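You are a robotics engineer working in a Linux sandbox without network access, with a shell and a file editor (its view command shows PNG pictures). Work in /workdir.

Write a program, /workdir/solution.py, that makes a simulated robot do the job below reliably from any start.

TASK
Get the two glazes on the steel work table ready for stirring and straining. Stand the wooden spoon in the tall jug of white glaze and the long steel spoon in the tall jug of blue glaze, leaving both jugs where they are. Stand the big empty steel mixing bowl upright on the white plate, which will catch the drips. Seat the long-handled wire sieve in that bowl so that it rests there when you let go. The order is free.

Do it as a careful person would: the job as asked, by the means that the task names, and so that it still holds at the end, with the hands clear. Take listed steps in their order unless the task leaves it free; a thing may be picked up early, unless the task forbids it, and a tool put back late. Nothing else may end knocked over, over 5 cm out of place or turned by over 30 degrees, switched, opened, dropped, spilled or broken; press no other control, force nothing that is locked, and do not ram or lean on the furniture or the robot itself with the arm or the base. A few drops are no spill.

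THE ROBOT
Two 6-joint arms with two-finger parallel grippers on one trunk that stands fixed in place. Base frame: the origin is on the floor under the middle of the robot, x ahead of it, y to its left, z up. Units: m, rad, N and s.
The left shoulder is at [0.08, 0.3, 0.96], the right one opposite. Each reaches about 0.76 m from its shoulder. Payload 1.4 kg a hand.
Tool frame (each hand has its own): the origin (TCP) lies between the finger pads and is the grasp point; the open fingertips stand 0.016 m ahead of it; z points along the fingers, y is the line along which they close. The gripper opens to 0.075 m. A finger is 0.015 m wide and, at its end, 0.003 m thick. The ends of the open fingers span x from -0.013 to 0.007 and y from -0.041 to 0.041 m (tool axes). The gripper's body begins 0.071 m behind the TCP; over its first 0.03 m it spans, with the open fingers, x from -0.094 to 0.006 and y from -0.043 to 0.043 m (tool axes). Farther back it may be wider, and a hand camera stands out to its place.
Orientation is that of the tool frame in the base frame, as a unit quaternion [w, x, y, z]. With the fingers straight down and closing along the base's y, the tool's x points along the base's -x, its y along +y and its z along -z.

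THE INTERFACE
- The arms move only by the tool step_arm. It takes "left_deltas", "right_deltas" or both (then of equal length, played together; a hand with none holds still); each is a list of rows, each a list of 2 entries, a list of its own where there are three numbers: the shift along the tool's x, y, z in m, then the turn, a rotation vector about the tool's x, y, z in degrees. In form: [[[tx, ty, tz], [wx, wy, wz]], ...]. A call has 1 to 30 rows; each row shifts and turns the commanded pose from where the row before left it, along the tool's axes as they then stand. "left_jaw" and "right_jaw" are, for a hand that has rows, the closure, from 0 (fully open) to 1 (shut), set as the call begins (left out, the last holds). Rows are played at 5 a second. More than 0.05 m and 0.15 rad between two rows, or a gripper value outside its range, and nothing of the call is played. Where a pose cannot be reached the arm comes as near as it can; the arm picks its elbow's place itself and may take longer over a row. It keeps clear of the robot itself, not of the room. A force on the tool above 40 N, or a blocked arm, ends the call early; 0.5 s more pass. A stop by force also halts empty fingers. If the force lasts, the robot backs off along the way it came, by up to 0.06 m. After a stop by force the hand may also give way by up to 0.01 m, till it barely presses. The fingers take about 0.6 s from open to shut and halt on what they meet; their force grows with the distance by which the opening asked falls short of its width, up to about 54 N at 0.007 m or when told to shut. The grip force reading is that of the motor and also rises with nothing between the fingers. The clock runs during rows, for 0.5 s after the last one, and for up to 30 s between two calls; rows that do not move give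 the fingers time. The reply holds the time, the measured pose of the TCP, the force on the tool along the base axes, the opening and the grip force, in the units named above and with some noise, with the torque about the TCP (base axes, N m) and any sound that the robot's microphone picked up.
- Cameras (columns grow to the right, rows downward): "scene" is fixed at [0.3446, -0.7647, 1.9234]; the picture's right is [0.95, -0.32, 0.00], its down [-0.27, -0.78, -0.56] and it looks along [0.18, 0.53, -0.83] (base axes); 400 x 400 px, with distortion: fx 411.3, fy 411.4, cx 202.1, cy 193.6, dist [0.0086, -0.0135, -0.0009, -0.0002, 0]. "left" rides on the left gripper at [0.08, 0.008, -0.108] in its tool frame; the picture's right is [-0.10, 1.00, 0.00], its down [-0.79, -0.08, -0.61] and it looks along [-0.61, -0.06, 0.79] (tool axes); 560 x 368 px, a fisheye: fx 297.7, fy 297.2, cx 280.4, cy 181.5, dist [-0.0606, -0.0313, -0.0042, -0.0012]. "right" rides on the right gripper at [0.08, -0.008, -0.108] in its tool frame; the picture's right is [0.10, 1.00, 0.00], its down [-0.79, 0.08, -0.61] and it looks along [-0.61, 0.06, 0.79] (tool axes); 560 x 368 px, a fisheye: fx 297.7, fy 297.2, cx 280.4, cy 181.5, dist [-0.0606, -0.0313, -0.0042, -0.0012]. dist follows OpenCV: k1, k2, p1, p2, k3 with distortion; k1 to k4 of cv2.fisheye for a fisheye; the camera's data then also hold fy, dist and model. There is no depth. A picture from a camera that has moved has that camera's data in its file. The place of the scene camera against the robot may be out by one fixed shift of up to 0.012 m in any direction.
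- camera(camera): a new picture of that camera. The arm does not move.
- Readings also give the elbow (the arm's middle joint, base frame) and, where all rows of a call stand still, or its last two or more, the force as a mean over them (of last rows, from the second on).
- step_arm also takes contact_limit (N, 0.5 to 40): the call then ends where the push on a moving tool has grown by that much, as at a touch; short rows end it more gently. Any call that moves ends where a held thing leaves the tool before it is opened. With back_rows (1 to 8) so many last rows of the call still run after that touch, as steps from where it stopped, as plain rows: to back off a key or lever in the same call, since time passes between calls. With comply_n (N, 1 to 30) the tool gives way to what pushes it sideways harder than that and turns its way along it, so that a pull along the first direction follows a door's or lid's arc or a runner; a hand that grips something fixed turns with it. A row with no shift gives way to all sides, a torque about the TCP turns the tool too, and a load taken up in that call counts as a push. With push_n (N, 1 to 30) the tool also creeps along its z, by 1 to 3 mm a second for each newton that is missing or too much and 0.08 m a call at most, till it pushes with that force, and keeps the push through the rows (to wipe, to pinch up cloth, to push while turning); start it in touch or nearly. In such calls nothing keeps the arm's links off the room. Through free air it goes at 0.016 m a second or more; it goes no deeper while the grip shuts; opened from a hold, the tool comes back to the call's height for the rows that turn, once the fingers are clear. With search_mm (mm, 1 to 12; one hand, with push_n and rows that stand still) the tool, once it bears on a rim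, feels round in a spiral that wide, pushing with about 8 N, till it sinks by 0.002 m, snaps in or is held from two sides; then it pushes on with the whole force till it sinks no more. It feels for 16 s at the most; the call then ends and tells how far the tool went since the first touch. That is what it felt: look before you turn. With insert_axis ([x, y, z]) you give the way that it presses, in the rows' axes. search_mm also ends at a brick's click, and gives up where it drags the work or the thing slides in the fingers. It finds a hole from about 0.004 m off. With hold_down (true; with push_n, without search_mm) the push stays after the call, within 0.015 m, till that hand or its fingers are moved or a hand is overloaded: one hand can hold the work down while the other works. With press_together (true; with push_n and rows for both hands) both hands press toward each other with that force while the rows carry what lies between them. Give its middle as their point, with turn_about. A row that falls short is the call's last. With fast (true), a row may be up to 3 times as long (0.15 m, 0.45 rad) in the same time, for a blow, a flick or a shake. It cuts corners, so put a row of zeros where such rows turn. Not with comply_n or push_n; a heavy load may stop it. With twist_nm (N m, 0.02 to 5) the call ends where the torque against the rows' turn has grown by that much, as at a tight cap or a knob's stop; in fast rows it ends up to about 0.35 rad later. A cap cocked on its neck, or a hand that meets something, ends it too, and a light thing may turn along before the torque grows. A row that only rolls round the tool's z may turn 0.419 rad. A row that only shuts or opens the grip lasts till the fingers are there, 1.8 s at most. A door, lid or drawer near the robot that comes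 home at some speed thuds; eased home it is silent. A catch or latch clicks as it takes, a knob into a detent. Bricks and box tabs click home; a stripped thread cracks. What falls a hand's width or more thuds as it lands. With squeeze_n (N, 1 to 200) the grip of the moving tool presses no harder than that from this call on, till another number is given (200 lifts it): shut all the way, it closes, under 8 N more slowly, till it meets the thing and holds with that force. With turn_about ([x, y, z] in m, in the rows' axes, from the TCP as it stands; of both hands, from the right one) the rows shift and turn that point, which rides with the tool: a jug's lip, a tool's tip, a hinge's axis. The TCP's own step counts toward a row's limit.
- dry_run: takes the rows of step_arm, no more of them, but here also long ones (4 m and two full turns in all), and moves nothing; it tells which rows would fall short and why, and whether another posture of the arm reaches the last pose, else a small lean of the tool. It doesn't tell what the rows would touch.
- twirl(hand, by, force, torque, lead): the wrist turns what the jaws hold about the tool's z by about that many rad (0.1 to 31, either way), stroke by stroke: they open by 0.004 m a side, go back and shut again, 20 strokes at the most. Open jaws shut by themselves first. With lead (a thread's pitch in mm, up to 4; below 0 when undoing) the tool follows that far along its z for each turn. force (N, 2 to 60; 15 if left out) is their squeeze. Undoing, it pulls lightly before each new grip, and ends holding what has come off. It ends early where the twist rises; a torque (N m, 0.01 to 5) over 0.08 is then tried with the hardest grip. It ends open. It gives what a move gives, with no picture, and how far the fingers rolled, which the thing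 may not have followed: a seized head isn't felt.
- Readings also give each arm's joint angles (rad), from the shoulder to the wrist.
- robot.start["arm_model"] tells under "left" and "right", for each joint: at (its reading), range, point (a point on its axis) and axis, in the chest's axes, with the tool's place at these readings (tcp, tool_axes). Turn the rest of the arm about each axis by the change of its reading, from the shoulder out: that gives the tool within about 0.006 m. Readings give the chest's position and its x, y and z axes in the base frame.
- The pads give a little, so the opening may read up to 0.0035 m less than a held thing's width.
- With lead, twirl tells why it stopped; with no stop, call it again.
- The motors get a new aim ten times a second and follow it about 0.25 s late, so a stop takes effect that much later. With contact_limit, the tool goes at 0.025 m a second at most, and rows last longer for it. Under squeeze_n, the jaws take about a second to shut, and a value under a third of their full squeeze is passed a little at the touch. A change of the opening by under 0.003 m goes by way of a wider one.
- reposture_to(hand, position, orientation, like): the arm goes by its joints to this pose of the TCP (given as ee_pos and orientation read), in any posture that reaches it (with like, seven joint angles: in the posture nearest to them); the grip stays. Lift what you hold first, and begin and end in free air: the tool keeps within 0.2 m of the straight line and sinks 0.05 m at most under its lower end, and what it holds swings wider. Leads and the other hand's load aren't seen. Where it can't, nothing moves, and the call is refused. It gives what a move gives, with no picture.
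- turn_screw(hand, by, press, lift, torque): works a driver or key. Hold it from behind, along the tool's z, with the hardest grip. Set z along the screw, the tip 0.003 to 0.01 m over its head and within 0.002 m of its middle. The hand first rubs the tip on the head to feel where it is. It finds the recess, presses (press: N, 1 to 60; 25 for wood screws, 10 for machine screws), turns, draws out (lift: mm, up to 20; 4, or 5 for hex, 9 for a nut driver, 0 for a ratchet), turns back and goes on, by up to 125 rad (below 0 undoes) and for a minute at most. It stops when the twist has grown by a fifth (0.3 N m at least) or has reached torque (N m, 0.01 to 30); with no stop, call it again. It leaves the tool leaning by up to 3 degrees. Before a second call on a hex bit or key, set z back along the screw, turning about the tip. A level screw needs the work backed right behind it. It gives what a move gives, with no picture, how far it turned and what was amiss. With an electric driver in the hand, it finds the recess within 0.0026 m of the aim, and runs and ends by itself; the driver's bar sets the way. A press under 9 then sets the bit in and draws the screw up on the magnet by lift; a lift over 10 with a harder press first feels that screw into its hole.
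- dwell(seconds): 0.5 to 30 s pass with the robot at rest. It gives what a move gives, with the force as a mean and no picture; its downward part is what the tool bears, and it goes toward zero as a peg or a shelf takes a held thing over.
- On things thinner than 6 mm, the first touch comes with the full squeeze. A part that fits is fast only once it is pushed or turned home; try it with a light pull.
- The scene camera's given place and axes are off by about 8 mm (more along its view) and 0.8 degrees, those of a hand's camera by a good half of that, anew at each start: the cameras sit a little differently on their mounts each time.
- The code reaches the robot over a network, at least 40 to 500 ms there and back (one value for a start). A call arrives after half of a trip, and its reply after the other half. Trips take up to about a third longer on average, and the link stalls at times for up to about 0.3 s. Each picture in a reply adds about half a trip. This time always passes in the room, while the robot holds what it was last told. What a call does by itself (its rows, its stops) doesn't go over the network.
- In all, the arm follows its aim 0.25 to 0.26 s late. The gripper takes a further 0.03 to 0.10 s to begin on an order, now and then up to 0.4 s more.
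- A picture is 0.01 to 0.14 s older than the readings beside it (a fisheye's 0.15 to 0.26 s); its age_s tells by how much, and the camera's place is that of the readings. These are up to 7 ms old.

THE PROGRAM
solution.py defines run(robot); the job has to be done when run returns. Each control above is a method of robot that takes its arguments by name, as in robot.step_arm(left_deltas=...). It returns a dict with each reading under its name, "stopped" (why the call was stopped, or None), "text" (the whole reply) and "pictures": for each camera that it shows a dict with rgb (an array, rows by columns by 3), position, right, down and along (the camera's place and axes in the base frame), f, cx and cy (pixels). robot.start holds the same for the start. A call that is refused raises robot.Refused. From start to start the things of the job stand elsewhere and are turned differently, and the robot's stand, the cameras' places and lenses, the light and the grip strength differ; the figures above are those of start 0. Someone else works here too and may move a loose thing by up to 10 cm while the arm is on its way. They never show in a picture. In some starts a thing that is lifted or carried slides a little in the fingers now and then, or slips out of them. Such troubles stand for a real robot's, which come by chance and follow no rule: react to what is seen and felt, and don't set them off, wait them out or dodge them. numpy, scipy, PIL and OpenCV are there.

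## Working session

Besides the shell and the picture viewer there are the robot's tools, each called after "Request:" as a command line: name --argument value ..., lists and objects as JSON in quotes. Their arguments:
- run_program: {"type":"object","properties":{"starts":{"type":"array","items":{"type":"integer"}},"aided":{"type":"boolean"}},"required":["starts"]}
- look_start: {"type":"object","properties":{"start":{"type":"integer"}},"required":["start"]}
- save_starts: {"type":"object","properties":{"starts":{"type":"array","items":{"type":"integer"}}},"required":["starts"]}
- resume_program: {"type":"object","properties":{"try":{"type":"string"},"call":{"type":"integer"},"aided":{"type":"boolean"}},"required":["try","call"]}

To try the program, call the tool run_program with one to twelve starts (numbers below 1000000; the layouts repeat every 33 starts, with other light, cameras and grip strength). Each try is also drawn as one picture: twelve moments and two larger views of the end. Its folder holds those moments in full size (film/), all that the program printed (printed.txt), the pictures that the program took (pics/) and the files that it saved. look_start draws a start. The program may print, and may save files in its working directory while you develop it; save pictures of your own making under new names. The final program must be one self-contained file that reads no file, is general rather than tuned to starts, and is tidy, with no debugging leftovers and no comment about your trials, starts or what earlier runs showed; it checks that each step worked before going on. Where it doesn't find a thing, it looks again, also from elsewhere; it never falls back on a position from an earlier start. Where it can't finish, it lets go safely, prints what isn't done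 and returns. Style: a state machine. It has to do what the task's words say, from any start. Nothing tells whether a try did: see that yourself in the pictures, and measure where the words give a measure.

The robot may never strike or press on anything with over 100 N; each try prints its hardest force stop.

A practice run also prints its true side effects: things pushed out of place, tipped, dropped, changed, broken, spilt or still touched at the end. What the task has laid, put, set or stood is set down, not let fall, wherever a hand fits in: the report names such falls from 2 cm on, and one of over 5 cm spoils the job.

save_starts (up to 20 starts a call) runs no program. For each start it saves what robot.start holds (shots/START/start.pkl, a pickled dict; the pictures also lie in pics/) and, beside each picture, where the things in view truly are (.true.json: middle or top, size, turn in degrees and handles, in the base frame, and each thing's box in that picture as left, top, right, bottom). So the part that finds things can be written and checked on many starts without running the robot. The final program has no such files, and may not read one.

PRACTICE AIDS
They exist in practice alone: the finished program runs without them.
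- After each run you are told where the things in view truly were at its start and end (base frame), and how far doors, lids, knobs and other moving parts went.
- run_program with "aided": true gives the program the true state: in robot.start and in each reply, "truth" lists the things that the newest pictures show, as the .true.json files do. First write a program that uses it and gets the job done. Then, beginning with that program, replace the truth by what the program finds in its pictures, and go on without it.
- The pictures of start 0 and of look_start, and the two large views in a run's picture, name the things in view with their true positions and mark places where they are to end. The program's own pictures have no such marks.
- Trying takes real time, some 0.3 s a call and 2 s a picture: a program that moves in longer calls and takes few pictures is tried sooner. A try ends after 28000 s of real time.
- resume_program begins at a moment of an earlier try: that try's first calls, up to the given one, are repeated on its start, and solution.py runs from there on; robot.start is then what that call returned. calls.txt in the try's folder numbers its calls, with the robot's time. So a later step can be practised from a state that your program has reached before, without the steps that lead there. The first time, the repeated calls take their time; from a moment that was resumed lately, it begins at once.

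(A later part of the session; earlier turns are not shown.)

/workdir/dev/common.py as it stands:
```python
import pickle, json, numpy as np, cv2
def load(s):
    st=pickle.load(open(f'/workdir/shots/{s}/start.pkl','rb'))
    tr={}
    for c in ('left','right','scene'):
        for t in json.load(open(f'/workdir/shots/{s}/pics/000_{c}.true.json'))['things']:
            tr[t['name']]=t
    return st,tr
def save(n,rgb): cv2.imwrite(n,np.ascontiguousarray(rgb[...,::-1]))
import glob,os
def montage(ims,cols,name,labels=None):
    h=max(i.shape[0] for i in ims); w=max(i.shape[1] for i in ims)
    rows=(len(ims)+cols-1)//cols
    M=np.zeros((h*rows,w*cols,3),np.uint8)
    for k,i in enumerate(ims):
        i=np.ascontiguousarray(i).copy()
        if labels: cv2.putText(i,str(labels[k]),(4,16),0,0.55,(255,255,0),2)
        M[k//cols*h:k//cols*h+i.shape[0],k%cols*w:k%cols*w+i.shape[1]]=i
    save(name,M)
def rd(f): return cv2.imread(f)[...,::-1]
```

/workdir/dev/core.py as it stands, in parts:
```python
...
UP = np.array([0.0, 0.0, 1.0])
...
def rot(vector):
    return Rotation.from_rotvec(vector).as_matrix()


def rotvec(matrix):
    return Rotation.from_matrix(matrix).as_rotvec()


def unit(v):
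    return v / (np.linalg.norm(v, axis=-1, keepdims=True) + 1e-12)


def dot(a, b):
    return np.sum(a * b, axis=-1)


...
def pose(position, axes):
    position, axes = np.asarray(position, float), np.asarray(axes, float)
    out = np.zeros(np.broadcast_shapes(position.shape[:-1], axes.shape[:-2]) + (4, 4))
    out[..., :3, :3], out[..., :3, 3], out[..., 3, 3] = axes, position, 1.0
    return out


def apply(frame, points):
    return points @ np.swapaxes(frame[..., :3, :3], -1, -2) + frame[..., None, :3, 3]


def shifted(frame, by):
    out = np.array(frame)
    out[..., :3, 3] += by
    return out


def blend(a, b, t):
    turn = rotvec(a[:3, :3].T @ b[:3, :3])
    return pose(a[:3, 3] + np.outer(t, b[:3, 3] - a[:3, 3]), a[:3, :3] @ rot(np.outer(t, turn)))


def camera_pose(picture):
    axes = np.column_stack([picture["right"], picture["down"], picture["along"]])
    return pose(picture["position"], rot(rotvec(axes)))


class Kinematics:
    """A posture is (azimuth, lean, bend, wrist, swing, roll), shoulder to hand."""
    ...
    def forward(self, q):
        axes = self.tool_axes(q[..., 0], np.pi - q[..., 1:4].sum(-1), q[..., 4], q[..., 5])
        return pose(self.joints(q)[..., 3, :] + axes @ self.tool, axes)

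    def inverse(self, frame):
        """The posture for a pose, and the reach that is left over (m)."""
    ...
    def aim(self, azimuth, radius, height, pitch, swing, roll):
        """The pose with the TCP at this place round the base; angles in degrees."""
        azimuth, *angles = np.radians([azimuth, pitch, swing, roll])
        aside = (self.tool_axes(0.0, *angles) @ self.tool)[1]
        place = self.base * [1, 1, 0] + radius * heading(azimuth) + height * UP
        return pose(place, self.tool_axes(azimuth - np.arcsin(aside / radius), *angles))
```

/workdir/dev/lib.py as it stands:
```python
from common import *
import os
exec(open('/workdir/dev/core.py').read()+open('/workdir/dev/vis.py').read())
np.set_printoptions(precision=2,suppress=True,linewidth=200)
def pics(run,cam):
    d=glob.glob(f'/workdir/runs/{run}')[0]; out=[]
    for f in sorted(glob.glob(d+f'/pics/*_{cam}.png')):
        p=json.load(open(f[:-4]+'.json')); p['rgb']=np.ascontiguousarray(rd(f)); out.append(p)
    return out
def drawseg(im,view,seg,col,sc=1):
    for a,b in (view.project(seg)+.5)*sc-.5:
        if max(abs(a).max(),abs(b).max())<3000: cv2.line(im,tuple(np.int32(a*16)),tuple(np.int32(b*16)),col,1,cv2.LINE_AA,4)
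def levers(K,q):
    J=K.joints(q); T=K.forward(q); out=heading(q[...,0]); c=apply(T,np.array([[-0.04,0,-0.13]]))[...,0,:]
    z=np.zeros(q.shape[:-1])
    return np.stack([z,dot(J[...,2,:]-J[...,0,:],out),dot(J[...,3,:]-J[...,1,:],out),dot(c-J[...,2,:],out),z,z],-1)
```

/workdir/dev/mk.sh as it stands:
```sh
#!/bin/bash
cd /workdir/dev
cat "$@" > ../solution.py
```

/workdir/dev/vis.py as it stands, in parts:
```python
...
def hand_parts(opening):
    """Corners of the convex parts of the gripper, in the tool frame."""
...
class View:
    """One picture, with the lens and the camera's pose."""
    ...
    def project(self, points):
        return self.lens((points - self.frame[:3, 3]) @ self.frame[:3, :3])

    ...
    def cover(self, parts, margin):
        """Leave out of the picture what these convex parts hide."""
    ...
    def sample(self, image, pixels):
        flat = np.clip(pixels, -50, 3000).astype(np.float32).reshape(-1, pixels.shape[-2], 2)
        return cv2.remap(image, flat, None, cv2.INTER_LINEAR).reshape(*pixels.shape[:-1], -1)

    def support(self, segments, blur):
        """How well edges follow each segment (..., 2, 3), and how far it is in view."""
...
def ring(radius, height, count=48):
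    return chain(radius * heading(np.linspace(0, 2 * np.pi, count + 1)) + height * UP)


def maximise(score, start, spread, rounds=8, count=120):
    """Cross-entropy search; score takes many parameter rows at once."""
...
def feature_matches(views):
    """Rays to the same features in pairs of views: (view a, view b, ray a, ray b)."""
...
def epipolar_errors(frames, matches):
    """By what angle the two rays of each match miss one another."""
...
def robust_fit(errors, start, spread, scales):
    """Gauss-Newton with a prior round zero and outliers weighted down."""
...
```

```bash
cd /workdir/dev; cat f.py; cat mont.py
```

```text
from lib import *
SAG=np.radians([0,2.0,3.0,6.0,0,0])
for s in (0,1,7,11,27,32):
  st,tr=load(s)
  for h in ('right','left'):
    K=Kinematics(st,h); mount=np.linalg.inv(K.home)@camera_pose(st['pictures'][h])
    V=[View(p) for p in pics(f'008_start{s}',h)[1:]]
    Q=np.array([K.inverse(v.frame@np.linalg.inv(mount))[0] for v in V])
    for v,q in zip(V,Q): v.cover([apply(K.forward(q),p) for p in hand_parts(0.004)],14)
    M=feature_matches(V); lev=levers(K,Q)
    fr=lambda x: K.forward(Q+x[:6]+SAG*lev)@pose(x[6:9],rot(x[9:12]))@mount
    sig=np.r_[np.radians([.01,.3,.3,3,3,3]),[0.004]*3,[0.007]*3]
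    x=robust_fit(lambda x:epipolar_errors(fr(x),M),np.zeros(12),sig,np.array([12,6,3,1.5,1])/298)
    e=epipolar_errors(fr(x),M)*298
    for v,f in zip(V,fr(x)): v.frame=f
    print(s,h,len(e),(abs(e)<1.5).sum(),np.degrees(x[:6]),x[6:9]*1000,np.degrees(x[9:]))
    for n,r,z in (('steel mixing bowl',.127,1.023),('white plate',.128,.925)):
        if h=='left' and 'bowl' in n: continue
        c=np.array(tr[n]['centre']); c[2]=z
        y=np.r_[c,r]
        for blur,sp in ((5,.012),(2.5,.005),(1.2,.002)):
            def sc(X):
                S=ring(1,0,72)[None]*X[:,3,None,None,None]+X[:,None,None,:3]
                return sum(v.support(S,blur)[0].sum(-1) for v in V)
            y=maximise(sc,y,[sp,sp,sp,sp/3])
        d=y[:3]-c; o=unit((c-K.base)*[1,1,0])
        print('      ',n,'radial %.1f lateral %.1f z %.1f r %.1f'%(d@o*1000,d@np.cross(UP,o)*1000,d[2]*1000,y[3]*1000),sc(y[None])/72)
    if s==27:
        ims=[]
        for v in V:
            im=v.rgb.copy(); im[v.free==0]//=2; im[v.free==0,0]+=60; drawseg(im,v,ring(y[3],0)+y[:3],(255,0,0)); ims.append(im)
        if h=='right': I=ims[2:5]
        else: montage(I+ims[1:4],3,'m.png')
from common import *
import sys
d=glob.glob(f'/workdir/runs/{sys.argv[1]}*')[0]
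fs=sorted(glob.glob(d+'/pics/*'+(sys.argv[2] if len(sys.argv)>2 else '')+'.png'))
if len(sys.argv)>3: fs=fs[slice(*[int(a) if a else None for a in sys.argv[3].split(':')])]
montage([rd(f) for f in fs],3,'m.png',[os.path.basename(f)[:-4] for f in fs])
```

View /workdir/dev/m.png

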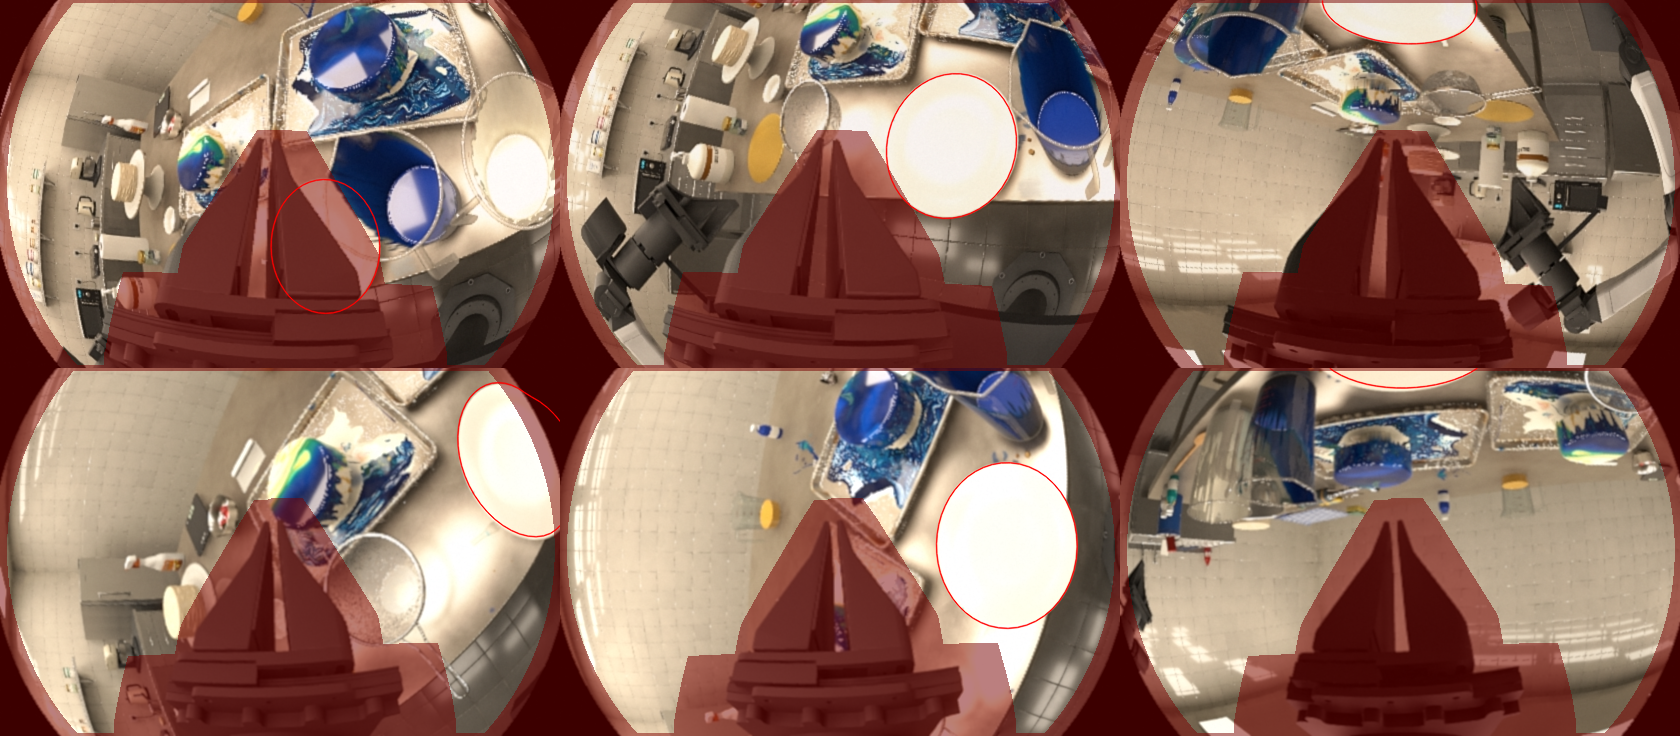

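View /workdir/start0/pics/000_scene.png

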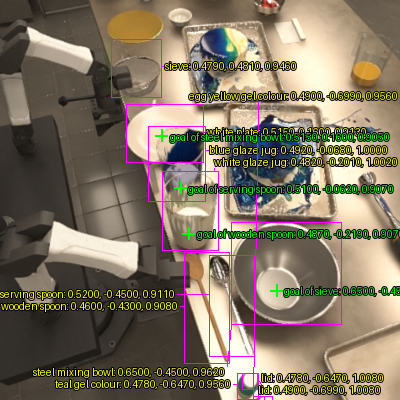

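```bash
cd /workdir/dev; cat > g.py <<'EOF'
from lib import *
import pickle
SAG=np.radians([0,2.0,3.0,6.0,0,0])
def track(v,seg,w=3):
    ends=v.project(seg); mid=ends.mean(-2); way=unit(ends[:,1]-ends[:,0]); n=way[:,::-1]*[1,-1]
    ts=np.arange(-w,w+.01,.25)
    P=mid[:,None]+ts[None,:,None]*n[:,None]
    g=cv2.GaussianBlur(v.rgb.astype(np.float32),(0,0),1.0)
    val=v.sample(g,P); d=np.linalg.norm(val[:,4:]-val[:,:-4],axis=-1)
    k=d.argmax(1); ok=(d.max(1)>12)&(k>0)&(k<d.shape[1]-1)&(v.sample(v.free.astype(np.float32),mid[None])[0,:,0]>.99)
    return ok,mid+ts[2:-2][k][:,None]*n,n
D={}
for s in (0,1,7,11,27,32):
  st,tr=load(s)
  for h in ('right','left'):
    K=Kinematics(st,h); mount=np.linalg.inv(K.home)@camera_pose(st['pictures'][h])
    V=[View(p) for p in pics(f'008_start{s}',h)[1:]]
    Q=np.array([K.inverse(v.frame@np.linalg.inv(mount))[0] for v in V])
    for v,q in zip(V,Q): v.cover([apply(K.forward(q),p) for p in hand_parts(0.004)],14)
    M=feature_matches(V); lev=levers(K,Q)
    fr=lambda x: K.forward(Q+x[:6]+SAG*lev)@pose(x[6:9],rot(x[9:12]))@mount
    sig=np.r_[np.radians([.01,.3,.3,3,3,3]),[0.004]*3,[0.007]*3]
    x=robust_fit(lambda x:epipolar_errors(fr(x),M),np.zeros(12),sig,np.array([12,6,3,1.5,1])/298)
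    for v,f in zip(V,fr(x)): v.frame=f
    obs=[]
    for n,r,z in (('steel mixing bowl',.127,1.023),('white plate',.128,.925)):
        if h=='left' and 'bowl' in n: continue
        c=np.array(tr[n]['centre']); c[2]=z
        y=np.r_[c,r]
        for blur,sp in ((5,.012),(2.5,.005),(1.2,.002)):
            def sc(X):
                S=ring(1,0,72)[None]*X[:,3,None,None,None]+X[:,None,None,:3]
                return sum(v.support(S,blur)[0].sum(-1) for v in V)
            y=maximise(sc,y,[sp,sp,sp,sp/3])
        S=ring(y[3],0,72)+y[:3]
        for i,v in enumerate(V):
            ok,p,nn=track(v,S)
            if ok.sum()>8: obs.append((i,n,c,ring(1,0,72).mean(1)[ok],v.rays(p[ok])))
    D[s,h]=(Q,M,obs,mount,x)
pickle.dump(D,open('g.pkl','wb'))
EOF
python g.py
cat > g2.py <<'EOF'
from lib import *
import pickle
D=pickle.load(open('g.pkl','rb'))
for (s,h),(Q,M,obs,mount,x0) in D.items():
    st,tr=load(s); K=Kinematics(st,h); lev=levers(K,Q)
    SAG=np.radians([0,2.0,3.0,6.0,0,0])
    tools=lambda x,Q=Q: K.forward(Q+x[:6]+(SAG+np.r_[0,x[12:15],0,0])*levers(K,Q))
    fr=lambda x: tools(x)@pose(x[6:9],rot(x[9:12]))@mount
    def cerr(x):
        F=fr(x); out=[]
        for i,n,c,u,rays in obs:
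            d=rays@F[i,:3,:3].T; o=F[i,:3,3]; t=(c[2]-o[2])/d[:,2]; P=o+t[:,None]*d
            r=np.linalg.norm((P-c)[:,:2],axis=1); e=unit((P-c)*[1,1,0])
            tang=np.cross(UP,e); nrm=unit(np.cross(tang,d))
            out.append((r-((.127+x[15]) if 'bowl' in n else (.128+x[16])))*abs(dot(e,nrm))/t)
        return np.concatenate(out)
    sig=np.r_[np.radians([3,3,3,3,3,3]),[0.004]*3,[0.006]*3,np.radians([2,2,4]),.003,.003]
    x=robust_fit(lambda x:np.r_[epipolar_errors(fr(x),M),cerr(x)*.7],np.r_[x0,np.zeros(5)],sig,np.array([20,12,6,3,1.5,1])/298)
    e=epipolar_errors(fr(x),M)*298; c=cerr(x)*298
    print(s,h,len(e),(abs(e)<1.5).sum(),'circ %.2f'%np.median(abs(c)),np.degrees(x[:6]),x[6:9]*1000,np.degrees(x[9:12]),np.degrees(x[12:15]),x[15:]*1000)
    QQ=np.array([K.inverse(K.aim(0,r,z,p,0,0))[0] for r,z,p in ((.25,.88,0),(.4,.92,0),(.55,1.0,30),(.5,1.15,90))])
    print('      tcp err',((tools(x,QQ)-K.forward(QQ))[:,:3,3]*1000).round().tolist())
EOF
python g2.py
```

```text
0 right 1386 645 circ 0.71 [-0.44  0.88 -1.37  0.76  0.08  2.87] [4.89 0.88 1.6 ] [-0.13 -0.01  0.03] [-2.62 -1.63 -1.12] [-3.54 -0.32]
      tcp err [[2.0, 1.0, 1.0], [1.0, -1.0, 0.0], [-2.0, -2.0, -2.0], [3.0, -1.0, -4.0]]
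0 left 671 284 circ 0.31 [ 1.23  5.75 -9.63  7.83 -1.88  1.62] [ 6.87  1.71 -2.54] [-0.05 -0.25  0.01] [-1.34 -3.09 -1.27] [0.   3.93]
      tcp err [[16.0, 1.0, 13.0], [2.0, 4.0, 1.0], [-14.0, 7.0, -17.0], [24.0, 7.0, -3.0]]
1 right 964 520 circ 0.54 [-0.14  3.3  -8.43  6.27  0.18  1.38] [ 1.51  0.6  -4.61] [ 0.15 -0.41  0.01] [-0.93 -2.29  0.35] [-3.24 -0.12]
      tcp err [[17.0, 1.0, 17.0], [5.0, 1.0, 10.0], [-11.0, 0.0, -2.0], [16.0, 0.0, 11.0]]
1 left 709 361 circ 0.31 [ 0.2   4.18 -8.97  7.1   0.41 -1.05] [ 5.2  -4.   -2.84] [ 0.31 -0.18  0.01] [-1.08 -2.6  -1.02] [0.   2.48]
      tcp err [[16.0, 1.0, 16.0], [3.0, 2.0, 7.0], [-13.0, 2.0, -7.0], [19.0, 2.0, 6.0]]
7 right 1474 699 circ 0.56 [ -0.81   4.36 -10.57   7.37   1.87   2.44] [-1.19  0.73 -5.96] [-0.17  0.1   0.03] [-0.31 -1.87  1.02] [-2.42  0.05]
      tcp err [[23.0, 3.0, 20.0], [7.0, 2.0, 9.0], [-12.0, -0.0, -5.0], [21.0, -0.0, 13.0]]
7 left 725 369 circ 0.25 [-0.6   2.45 -4.76  2.04  1.36  2.32] [-2.04 -3.22 -2.32] [-0.28 -0.07  0.05] [-1.02 -1.64 -1.21] [0.   0.44]
      tcp err [[14.0, 3.0, 5.0], [8.0, 1.0, -2.0], [0.0, 0.0, -7.0], [12.0, 0.0, 4.0]]
11 right 1065 521 circ 0.65 [-0.95  2.66 -5.93  2.73  2.78 -0.47] [-0.88  2.93 -3.38] [ 0.1  -0.28 -0.02] [-1.75 -2.69 -1.64] [-4.42 -0.68]
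      tcp err [[19.0, 3.0, 10.0], [11.0, 1.0, 5.0], [-1.0, -1.0, 1.0], [14.0, -1.0, 13.0]]
11 left 665 316 circ 0.30 [-0.62  0.86 -3.63  2.44  0.64  4.69] [-3.42  0.49 -2.34] [ 0.12 -0.18  0.06] [-2.01 -2.21 -1.58] [ 0.   -0.51]
      tcp err [[9.0, 3.0, 10.0], [4.0, 1.0, 9.0], [-4.0, -0.0, 6.0], [5.0, -0.0, 10.0]]
27 right 1262 596 circ 0.66 [-0.62  1.34 -1.57  0.85  2.07 -2.46] [-0.79  5.73 -1.71] [-0.13 -0.64 -0.06] [-2.53 -3.88 -4.16] [-2.36  0.89]
      tcp err [[5.0, 1.0, 2.0], [3.0, -0.0, -0.0], [-0.0, -2.0, -2.0], [6.0, -1.0, 1.0]]
27 left 901 459 circ 0.37 [ 1.59  2.77 -7.97  6.44 -0.47 -2.06] [ 8.38  4.71 -1.37] [-0.32 -0.54 -0.05] [-0.25 -0.82  0.18] [0.   2.75]
      tcp err [[12.0, 4.0, 16.0], [1.0, 8.0, 8.0], [-13.0, 12.0, -4.0], [13.0, 11.0, 5.0]]
32 right 1094 540 circ 0.73 [ 0.17  2.46 -4.59  3.36 -0.48 -0.38] [4.9  2.46 0.11] [ 0.19  0.16 -0.02] [-0.72 -1.2   0.1 ] [-3.79 -0.48]
      tcp err [[7.0, -1.0, 5.0], [1.0, -0.0, -2.0], [-6.0, -0.0, -11.0], [11.0, -0.0, -6.0]]
32 left 758 283 circ 0.28 [ 0.1   1.88 -3.88  1.99 -0.57  1.37] [-3.32  2.6  -3.39] [ 0.24 -0.32  0.  ] [-1.44 -2.05 -1.99] [ 0.   -0.58]
      tcp err [[11.0, -0.0, 5.0], [5.0, 0.0, 1.0], [-1.0, 0.0, -4.0], [9.0, 0.0, 3.0]]
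```

```bash
cd /workdir/dev; cat > g3.py <<'EOF'
from lib import *
import pickle
D=pickle.load(open('g.pkl','rb'))
for (s,h),(Q,M,obs,mount,x0) in D.items():
  st,tr=load(s); K=Kinematics(st,h); lev=levers(K,Q)
  SAG=np.radians([0,2.0,3.0,6.0,0,0])
  for model in 'AB':
    def tools(x,Q=Q):
        sag=(SAG+np.r_[0,x[12:15],0,0])*levers(K,Q)
        if model=='A': return K.forward(Q+x[:6]+sag)
        T=K.forward(Q+x[:6]+sag)
        T[:,:3,3]=K.forward(Q+x[:6]*[1,1,1,0,0,0]+sag)[:,:3,3]
        return T
    fr=lambda x: tools(x)@pose(x[6:9],rot(x[9:12]))@mount
    def cerr(x):
        F=fr(x); out=[]
        for i,n,c,u,rays in obs:
            d=rays@F[i,:3,:3].T; o=F[i,:3,3]; t=(c[2]-o[2])/d[:,2]; P=o+t[:,None]*d
            r=np.linalg.norm((P-c)[:,:2],axis=1); e=unit((P-c)*[1,1,0])
            tang=np.cross(UP,e); nrm=unit(np.cross(tang,d))
            out.append((r-((.124+x[15]) if 'bowl' in n else (.128+x[16])))*abs(dot(e,nrm))/t)
        return np.concatenate(out)
    sig=np.r_[np.radians([3,3,3,3,3,3]),[0.004]*3,[0.006]*3,np.radians([2,2,4]),.001,.0005]
    x=robust_fit(lambda x:np.r_[epipolar_errors(fr(x),M),cerr(x)*.7],np.r_[x0,np.zeros(5)],sig,np.array([20,12,6,3,1.5,1])/298)
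    e=epipolar_errors(fr(x),M)*298; c=cerr(x)*298
    print(s,h,model,'%.1f'%np.log1p(e**2).clip(0,3).sum(),'%.1f'%np.log1p(c**2).sum(),np.degrees(x[:6]),x[6:9]*1000,np.degrees(x[9:12]),np.degrees(x[12:15]+SAG[1:4]),x[15:]*1000)
EOF
python g3.py
```

```text
0 right A 2250.9 190.6 [-0.43  0.89 -1.45  0.86  0.07  2.87] [4.82 0.89 1.49] [-0.13 -0.01  0.03] [-0.63  1.29  4.77] [-0.45 -0.1 ]
0 right B 2273.2 201.1 [-0.64  0.09 -0.31  0.52  0.46  2.77] [4.84 2.83 3.22] [-0.12 -0.04  0.04] [-0.47  1.35  3.41] [-0.32 -0.18]
0 left A 1223.3 125.0 [ 0.81  5.57 -8.74  6.22 -1.2   1.42] [ 4.97  0.2  -1.34] [-0.13  0.02  0.02] [2.53 2.46 7.9 ] [0.   1.04]
0 left B 1220.1 124.2 [ 0.32  2.95 -3.28  4.51 -1.01  1.24] [3.82 2.58 1.73] [0.04 0.19 0.02] [1.6  2.19 5.07] [0.   1.32]
1 right A 1372.4 169.0 [-0.15  3.23 -8.27  6.17  0.18  1.38] [ 1.46  0.59 -4.57] [ 0.15 -0.41  0.01] [1.08 0.73 6.33] [-0.38 -0.07]
1 right B 1365.8 190.4 [-0.18  0.68 -2.67  3.39  0.3   1.37] [ 1.51  1.13 -5.43] [ 0.12 -0.33  0.02] [1.24 0.61 5.48] [-0.42 -0.37]
1 left A 1064.3 58.8 [ 0.42  4.23 -8.92  6.92  0.16 -0.96] [ 4.98 -3.41 -2.83] [ 0.32 -0.14  0.01] [1.12 0.73 5.2 ] [0.  1.8]
1 left B 1086.2 72.4 [ 0.47  1.65 -2.75  3.91  0.26 -0.97] [ 4.83 -3.73 -3.89] [ 0.36  0.04 -0.01] [0.65 0.48 4.55] [0.   1.78]
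7 right A 2353.3 171.5 [ -0.82   4.39 -10.62   7.37   1.88   2.43] [-1.15  0.74 -5.84] [-0.17  0.1   0.03] [1.72 1.19 7.1 ] [ 0.37 -0.02]
7 right B 2344.8 184.7 [-0.31  0.84 -2.98  3.73  1.75  2.62] [-0.24  1.22 -5.82] [-0.34  0.07  0.03] [1.18 0.4  5.1 ] [ 0.05 -0.25]
7 left A 1081.5 30.0 [-0.6   2.44 -4.68  1.95  1.36  2.32] [-2.1  -3.23 -2.27] [-0.28 -0.07  0.05] [1.   1.41 4.85] [0.   0.29]
7 left B 1083.6 48.8 [-0.22  1.99 -3.71  1.83  1.31  2.42] [-3.71 -2.35 -1.03] [-0.38  0.19  0.03] [1.44 1.92 4.25] [0.   0.19]
11 right A 1656.5 208.4 [-0.93  2.68 -6.07  2.89  2.76 -0.46] [-1.    2.96 -3.64] [ 0.1  -0.27 -0.02] [0.19 0.22 4.28] [-1.07 -0.27]
11 right B 1671.3 223.2 [-0.08  1.43 -3.23  0.93  2.42 -0.25] [-0.09  1.93 -4.23] [-0.05 -0.31 -0.  ] [0.91 0.67 4.36] [-1.04 -0.18]
11 left A 1058.9 35.6 [-0.55  0.44 -3.2   2.25  0.55  4.73] [-2.9   0.85 -2.17] [ 0.15 -0.27  0.06] [-0.09  0.79  4.29] [ 0.   -0.21]
11 left B 1063.9 43.8 [-0.38 -0.08 -2.17  1.84  0.43  4.76] [-4.07  3.57 -1.71] [ 0.04 -0.07  0.06] [0.91 1.58 4.76] [ 0.   -0.36]
27 right A 2071.0 176.8 [-0.71  1.36 -1.18  0.54  2.2  -2.52] [-0.93  5.4  -1.7 ] [-0.14 -0.64 -0.06] [-0.71 -1.08  1.55] [0.21 0.26]
27 right B 2065.0 159.5 [-0.3   1.63 -1.04 -0.25  2.44 -2.48] [-1.03  3.23 -4.14] [-0.16 -0.53 -0.03] [-0.08 -0.73  3.35] [-0.21  0.11]
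27 left A 1407.5 107.0 [ 1.71  2.82 -6.33  5.16 -0.98 -1.84] [ 6.23  3.57 -1.26] [-0.49 -0.43 -0.04] [1.43 1.99 5.99] [0.   0.69]
27 left B 1333.9 54.6 [ 1.11  0.5  -2.62  4.17  0.5  -2.41] [5.41 2.57 0.1 ] [-0.24  0.   -0.03] [1.94 2.63 5.37] [0.   1.17]
32 right A 1722.0 212.8 [ 0.18  2.49 -4.51  3.34 -0.49 -0.37] [ 4.96  2.46 -0.02] [ 0.19  0.16 -0.02] [1.16 1.64 5.9 ] [-0.78 -0.03]
32 right B 1727.0 209.1 [ 0.05  1.18 -1.2   1.75 -0.52 -0.39] [ 5.6   2.03 -0.55] [ 0.18  0.14 -0.  ] [0.82 1.09 4.66] [-0.87 -0.17]
32 left A 1452.2 35.4 [ 0.09  1.93 -4.02  2.06 -0.56  1.37] [-3.26  2.59 -3.49] [ 0.24 -0.33  0.  ] [0.58 0.98 4.08] [ 0.   -0.45]
32 left B 1467.5 40.2 [-0.28  1.22 -2.63  1.46 -0.11  1.23] [-3.99  2.72 -2.9 ] [ 0.21 -0.19  0.02] [0.98 1.61 4.08] [ 0.   -0.51]
```

```bash
cd /workdir/dev; cat > t.py <<'EOF'
from lib import *
st,tr=load(0)
for n,t in tr.items(): print({k:v for k,v in t.items() if k!='box'})
for s in range(33):
    st,tr=load(s)
    o=[]
    for n in ('wooden spoon','serving spoon','steel mixing bowl','white glaze jug','blue glaze jug','white plate','sieve','teal gel colour'):
        t=tr.get(n)
        o.append('%s(%.3f %.3f %4.0f)'%(n[:3],*t['centre'][:2],t.get('yaw',t.get('yaw_deg',0)) ) if t else n[:3]+' none')
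    print(s,' '.join(o))
EOF
python t.py; cat ../runs/008_start0/calls.txt | head -20; ls ../runs/008_start0
```

```text
{'name': 'wooden spoon', 'centre': [0.46, -0.43, 0.908], 'size': [0.299, 0.048, 0.016], 'yaw': 90.0, 'tilt': 0, 'foot_top_z': [0.9, 0.916], 'handles': [[0.46, -0.489, 0.906]]}
{'name': 'white glaze jug', 'centre': [0.482, -0.201, 1.002], 'size': [0.172, 0.135, 0.203], 'yaw': -75.0, 'tilt': 0, 'foot_top_z': [0.9, 1.103]}
{'name': 'serving spoon', 'centre': [0.52, -0.45, 0.911], 'size': [0.268, 0.057, 0.021], 'yaw': 90.0, 'tilt': 0, 'foot_top_z': [0.9, 0.922], 'handles': [[0.52, -0.487, 0.91]]}
{'name': 'blue glaze jug', 'centre': [0.492, -0.068, 1.0], 'size': [0.164, 0.127, 0.2], 'yaw': 16.0, 'tilt': 0, 'foot_top_z': [0.9, 1.1]}
{'name': 'steel mixing bowl', 'centre': [0.65, -0.45, 0.962], 'size': [0.26, 0.256, 0.125], 'yaw': 90.0, 'tilt': 0, 'foot_top_z': [0.9, 1.025]}
{'name': 'plate', 'top': [0.515, 0.16, 0.905], 'size': [0.129, 0.129], 'yaw': 90.0}
{'name': 'sieve', 'centre': [0.479, 0.481, 0.946], 'size': [0.347, 0.17, 0.093], 'yaw': 95.0, 'tilt': 0, 'foot_top_z': [0.9, 0.993], 'handles': [[0.469, 0.589, 0.961]]}
{'name': 'white plate', 'centre': [0.515, 0.16, 0.913], 'size': [0.256, 0.256, 0.026], 'yaw': 90.0, 'tilt': 0, 'foot_top_z': [0.9, 0.926]}
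{'name': 'teal gel colour', 'centre': [0.478, -0.647, 0.956], 'size': [0.042, 0.042, 0.113], 'yaw': 85.0, 'tilt': 0, 'foot_top_z': [0.9, 1.013]}
{'name': 'large sponge crumb', 'centre': [0.492, 0.012, 0.904], 'size': [0.011, 0.01, 0.007], 'yaw': 110.0, 'tilt': 0, 'foot_top_z': [0.9, 0.907]}
{'name': 'lid', 'centre': [0.49, -0.699, 1.008], 'size': [0.028, 0.028, 0.016], 'yaw': 100.0, 'tilt': 0, 'foot_top_z': [1.0, 1.016]}
{'name': 'egg yellow gel colour', 'centre': [0.49, -0.699, 0.956], 'size': [0.042, 0.042, 0.113], 'yaw': 100.0, 'tilt': 0, 'foot_top_z': [0.9, 1.013]}
{'name': 'white gel colour', 'centre': [0.478, -0.751, 0.956], 'size': [0.042, 0.042, 0.113], 'yaw': 115.0, 'tilt': 0, 'foot_top_z': [0.9, 1.013]}
0 woo(0.460 -0.430   90) ser(0.520 -0.450   90) ste(0.650 -0.450   90) whi(0.482 -0.201  -75) blu(0.492 -0.068   16) whi(0.515 0.160   90) sie(0.479 0.481   95) tea(0.478 -0.647   85)
1 woo(0.510 -0.380   90) ser(0.570 -0.400   90) ste(0.700 -0.400   90) whi(0.532 -0.151  -75) blu(0.542 -0.018   16) whi(0.565 0.210   90) sie(0.484 0.547  147) tea(0.528 -0.597   85)
2 woo(0.460 -0.380   90) ser(0.520 -0.400   90) ste(0.650 -0.400   90) whi(0.482 -0.151  -75) blu(0.492 -0.018   16) whi(0.515 0.210   90) sie(0.419 0.556 -172) tea(0.478 -0.597   85)
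3 woo(0.460 -0.430   90) ser(0.520 -0.450   90) ste(0.650 -0.450   90) whi(0.482 -0.201  -75) blu(0.492 -0.068   16) whi(0.515 0.160   90) sie(0.424 0.494  160) tea(0.478 -0.647   85)
4 woo(0.460 -0.430   90) ser(0.520 -0.450   90) ste(0.650 -0.450   90) whi(0.482 -0.201  -75) blu(0.492 -0.068   16) whi(0.515 0.160   90) sie(0.514 0.494   85) tea(0.478 -0.647   85)
5 woo(0.510 -0.430   90) ser(0.570 -0.450   90) ste(0.700 -0.450   90) whi(0.532 -0.201  -75) blu(0.542 -0.068   16) whi(0.565 0.160   90) sie(0.572 0.506  178) tea(0.528 -0.647   85)
6 woo(0.460 -0.430   90) ser(0.520 -0.450   90) ste(0.650 -0.450   90) whi(0.482 -0.201  -75) blu(0.492 -0.068   16) whi(0.515 0.160   90) sie(0.528 0.463  178) tea(0.478 -0.647   85)
7 woo(0.460 -0.430   90) ser(0.520 -0.450   90) ste(0.650 -0.450   90) whi(0.482 -0.201  -75) blu(0.492 -0.068   16) whi(0.515 0.160   90) sie(0.411 0.509  175) tea(0.478 -0.647   85)
8 woo(0.460 -0.430   90) ser(0.520 -0.450   90) ste(0.650 -0.450   90) whi(0.482 -0.201  -75) blu(0.492 -0.068   16) whi(0.515 0.160   90) sie(0.519 0.483   89) tea(0.478 -0.647   85)
9 woo(0.460 -0.430   90) ser(0.520 -0.450   90) ste(0.650 -0.450   90) whi(0.482 -0.201  -75) blu(0.492 -0.068   16) whi(0.515 0.160   90) sie(0.423 0.466 -167) tea(0.478 -0.647   85)
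10 woo(0.460 -0.430   90) ser(0.520 -0.450   90) ste(0.650 -0.450   90) whi(0.482 -0.201  -75) blu(0.492 -0.068   16) whi(0.515 0.160   90) sie(0.522 0.411 -177) tea(0.478 -0.647   85)
11 woo(0.460 -0.430   90) ser(0.520 -0.450   90) ste(0.650 -0.450   90) whi(0.482 -0.201  -75) blu(0.492 -0.068   16) whi(0.515 0.160   90) sie(0.521 0.489  -93) tea(0.478 -0.647   85)
12 woo(0.460 -0.430   90) ser(0.520 -0.450   90) ste(0.650 -0.450   90) whi(0.482 -0.201  -75) blu(0.492 -0.068   16) whi(0.515 0.160   90) sie(0.425 0.481 -177) tea(0.478 -0.647   85)
13 woo(0.460 -0.380   90) ser(0.520 -0.400   90) ste(0.650 -0.400   90) whi(0.482 -0.151  -75) blu(0.492 -0.018   16) whi(0.515 0.210   90) sie(0.483 0.527  -91) tea(0.478 -0.597   85)
14 woo(0.510 -0.380   90) ser(0.570 -0.400   90) ste(0.700 -0.400   90) whi(0.532 -0.151  -75) blu(0.542 -0.018   16) whi(0.565 0.210   90) sie(0.578 0.468 -176) tea(0.528 -0.597   85)
15 woo(0.460 -0.430   90) ser(0.520 -0.450   90) ste(0.650 -0.450   90) whi(0.482 -0.201  -75) blu(0.492 -0.068   16) whi(0.515 0.160   90) sie(0.524 0.496 -178) tea(0.478 -0.647   85)
16 woo(0.460 -0.430   90) ser(0.520 -0.450   90) ste(0.650 -0.450   90) whi(0.482 -0.201  -75) blu(0.492 -0.068   16) whi(0.515 0.160   90) sie(0.517 0.498  -91) tea(0.478 -0.647   85)
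17 woo(0.460 -0.430   90) ser(0.520 -0.450   90) ste(0.650 -0.450   90) whi(0.482 -0.201  -75) blu(0.492 -0.068   16) whi(0.515 0.160   90) sie(0.431 0.467 -170) tea(0.478 -0.647   85)
18 woo(0.460 -0.430   90) ser(0.520 -0.450   90) ste(0.650 -0.450   90) whi(0.482 -0.201  -75) blu(0.492 -0.068   16) whi(0.515 0.160   90) sie(0.426 0.496  168) tea(0.478 -0.647   85)
19 woo(0.460 -0.430   90) ser(0.520 -0.450   90) ste(0.650 -0.450   90) whi(0.482 -0.201  -75) blu(0.492 -0.068   16) whi(0.515 0.160   90) sie(0.471 0.479  -93) tea(0.478 -0.647   85)
20 woo(0.460 -0.430   90) ser(0.520 -0.450   90) ste(0.650 -0.450   90) whi(0.482 -0.201  -75) blu(0.492 -0.068   16) whi(0.515 0.160   90) sie(0.429 0.479 -160) tea(0.478 -0.647   85)
21 woo(0.460 -0.430   90) ser(0.520 -0.450   90) ste(0.650 -0.450   90) whi(0.482 -0.201  -75) blu(0.492 -0.068   16) whi(0.515 0.160   90) sie(0.537 0.480  -89) tea(0.478 -0.647   85)
22 woo(0.460 -0.380   90) ser(0.520 -0.400   90) ste(0.650 -0.400   90) whi(0.482 -0.151  -75) blu(0.492 -0.018   16) whi(0.515 0.210   90) sie(0.477 0.522   86) tea(0.478 -0.597   85)
23 woo(0.460 -0.430   90) ser(0.520 -0.450   90) ste(0.650 -0.450   90) whi(0.482 -0.201  -75) blu(0.492 -0.068   16) whi(0.515 0.160   90) sie(0.527 0.495   89) tea(0.478 -0.647   85)
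24 woo(0.510 -0.380   90) ser(0.570 -0.400   90) ste(0.700 -0.400   90) whi(0.532 -0.151  -75) blu(0.542 -0.018   16) whi(0.565 0.210   90) sie(0.577 0.468  179) tea(0.528 -0.597   85)
25 woo(0.460 -0.380   90) ser(0.520 -0.400   90) ste(0.650 -0.400   90) whi(0.482 -0.151  -75) blu(0.492 -0.018   16) whi(0.515 0.210   90) sie(0.526 0.535  176) tea(0.478 -0.597   85)
26 woo(0.460 -0.430   90) ser(0.520 -0.450   90) ste(0.650 -0.450   90) whi(0.482 -0.201  -75) blu(0.492 -0.068   16) whi(0.515 0.160   90) sie(0.495 0.484   95) tea(0.478 -0.647   85)
27 woo(0.410 -0.480   90) ser(0.667 -0.401   -3) ste(0.660 -0.531   -3) whi(0.432 -0.251  -75) blu(0.442 -0.118   16) whi(0.465 0.110   90) sie(0.480 0.440 -180) tea(0.428 -0.697   85)
28 woo(0.460 -0.430   90) ser(0.520 -0.450   90) ste(0.650 -0.450   90) whi(0.482 -0.201  -75) blu(0.492 -0.068   16) whi(0.515 0.160   90) sie(0.420 0.475 -168) tea(0.478 -0.647   85)
29 woo(0.410 -0.480   90) ser(0.470 -0.500   90) ste(0.600 -0.500   90) whi(0.432 -0.251  -75) blu(0.442 -0.118   16) whi none sie(0.461 0.434   90) tea(0.428 -0.697   85)
30 woo(0.460 -0.430   90) ser(0.520 -0.450   90) ste(0.650 -0.450   90) whi(0.482 -0.201  -75) blu(0.492 -0.068   16) whi(0.515 0.160   90) sie(0.411 0.503 -155) tea(0.478 -0.647   85)
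31 woo(0.460 -0.430   90) ser(0.520 -0.450   90) ste(0.650 -0.450   90) whi(0.482 -0.201  -75) blu(0.492 -0.068   16) whi(0.515 0.160   90) sie(0.477 0.489   94) tea(0.478 -0.647   85)
32 woo(0.410 -0.280   90) ser(0.649 -0.202    2) ste(0.654 -0.332    2) whi(0.432 -0.051  -75) blu(0.442 0.082   16) whi(0.465 0.310   90) sie(0.480 0.640 -180) tea(0.428 -0.497   85)
1 1.4 s step_arm
2 3.6 s step_arm
3 5.0 s step_arm
4 7.1 s step_arm
5 7.2 s camera
6 10.9 s step_arm
7 11.0 s camera
8 12.8 s step_arm
9 12.9 s camera
10 14.7 s step_arm
11 14.8 s camera
12 16.4 s step_arm
13 16.5 s camera
14 20.4 s step_arm
15 20.5 s camera
16 24.3 s step_arm
17 24.4 s camera
18 26.0 s step_arm
19 26.1 s camera
20 27.9 s step_arm
calls.txt
film
film.png
pics
printed.txt
solution.py
```

```bash
cd /workdir/dev; cat > arm0.py <<'EOF'
import pickle
class Arm(Kinematics):
    def __init__(s,robot,h):
        super().__init__(robot.start,h); s.r=robot; s.h=h; s.cmd=s.home; s.last=robot.start
    def read(s):
        w,x,y,z=s.last[s.h+'_orientation']
        return pose(s.last[s.h+'_ee_pos'],Rotation.from_quat([x,y,z,w]).as_matrix())
    def go(s,T,jaw=None,line=False,step=0.04,turn=0.13,still=1,**kw):
        q1,sl=s.inverse(T); q0,_=s.inverse(s.cmd)
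        m=min((q1-s.low).min(),(s.high-q1).min())
        if m<0.02 or sl<0: print('UNREACH',q1,m,sl); return
        for n in range(1,200):
            t=np.linspace(0,1,n+1)
            P=blend(s.cmd,T,t) if line else s.forward(q0+np.outer(t,q1-q0))
            D=np.linalg.inv(P[:-1])@P[1:]; w=rotvec(D[:,:3,:3])
            if np.linalg.norm(D[:,:3,3],axis=1).max()<step and np.linalg.norm(w,axis=1).max()<turn: break
        rows=[[a.tolist(),np.degrees(b).tolist()] for a,b in zip(D[:,:3,3],w)]+[[[0,0,0],[0,0,0]]]*still
        for i in range(0,len(rows),30):
            k={s.h+'_deltas':rows[i:i+30],**kw}
            if jaw is not None: k[s.h+'_jaw']=jaw
            r=s.last=s.r.step_arm(**k)
            if r['stopped']: break
        s.cmd=T
        if r['stopped']: s.cmd=s.read()
        if r['stopped'] or np.linalg.norm(T[:3,3]-r[s.h+'_ee_pos'])>0.02: print('BAD',r['text'])
        return r
    def say(s,tag):
        r=s.last;h=s.h
        print(tag,'cmd',s.cmd[:3,3].round(4),'err',((s.read()[:3,3]-s.cmd[:3,3])*1000).round(1),np.degrees(rotvec(s.read()[:3,:3]@s.cmd[:3,:3].T)).round(1),'F',r[h+'_ft_force'],'M',r[h+'_moment'],'open',r[h+'_opening'],'grip',r[h+'_grasp_force'])
def truth(r): 
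    t=r['truth']
    if isinstance(t,dict): t=t.get('things',t)
    return {a['name']:a for a in t}
def frame(p,z,x):
    z=unit(np.array(z,float)); x=unit(np.array(x,float)-z*dot(z,np.array(x,float)))
    return pose(p,np.column_stack([x,np.cross(z,x),z]))
EOF
cat > e5.py <<'EOF'
def run(robot):
    R=Arm(robot,'right'); tr=truth(robot.start); c=np.array(tr['wooden spoon']['centre'])
    T=R.cmd.copy(); T[2,3]=1.0; R.go(T,line=True,jaw=0.5)
    G=frame([c[0],c[1],0.919],-UP,[0,1,0])
    R.go(shifted(G,0.07*UP)); R.say('hover'); robot.camera(camera='right')
    R.go(shifted(G,0.01*UP),line=True,step=0.015); R.say('near'); robot.camera(camera='right')
    R.go(shifted(G,-0.02*UP),line=True,step=0.004,contact_limit=8); R.say('touch'); print(R.last['text'])
    R.go(shifted(R.cmd,0.002*UP),line=True); R.say('up')
    R.go(R.cmd,jaw=1.0,still=4); R.say('shut'); print(truth(robot.camera(camera='right')).get('wooden spoon'))
    R.go(shifted(G,[0,-0.02,0.06]),line=True,step=0.015); R.say('lift'); 
    R.go(shifted(G,[-0.1,-0.04,0.09]),line=True,step=0.015); R.say('lift'); 
    log=[]
    for a in [(-25,.33,1.0,0,0,65),(-25,.33,1.15,40,0,65),(-25,.33,1.25,90,0,0),(-25,.5,1.3,90,0,0),(-25,.65,1.27,90,0,0),(-25,.55,1.22,60,0,90),(-25,.45,1.25,60,30,90),(-25,.45,1.25,60,-30,-60),(15,.45,1.35,90,0,0),(15,.6,1.35,110,0,0),(15,.45,1.25,60,0,90),(40,.55,1.2,50,0,90),(40,.55,1.25,80,30,0),(0,.3,1.25,60,0,0),(-25,.3,1.15,40,0,65),(-25,.25,.95,0,0,65)]:
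        if not R.go(R.aim(*a),still=2): continue
        R.say(str(a)); t=truth(robot.camera(camera='scene')).get('wooden spoon')
        if t:
            T=R.read(); p=(np.array(t['centre'])-T[:3,3]); print('    ',(p*1000).round(),(p@T[:3,:3]*1000).round(),unit(np.array(t['centre'])-t['handles'][0])@T[:3,:3],t['yaw'],t['tilt'])
            log.append((T,t))
    pickle.dump(log,open('log.pkl','wb'))
EOF
./mk.sh core.py arm0.py e5.py
```

```text
(no output)
```

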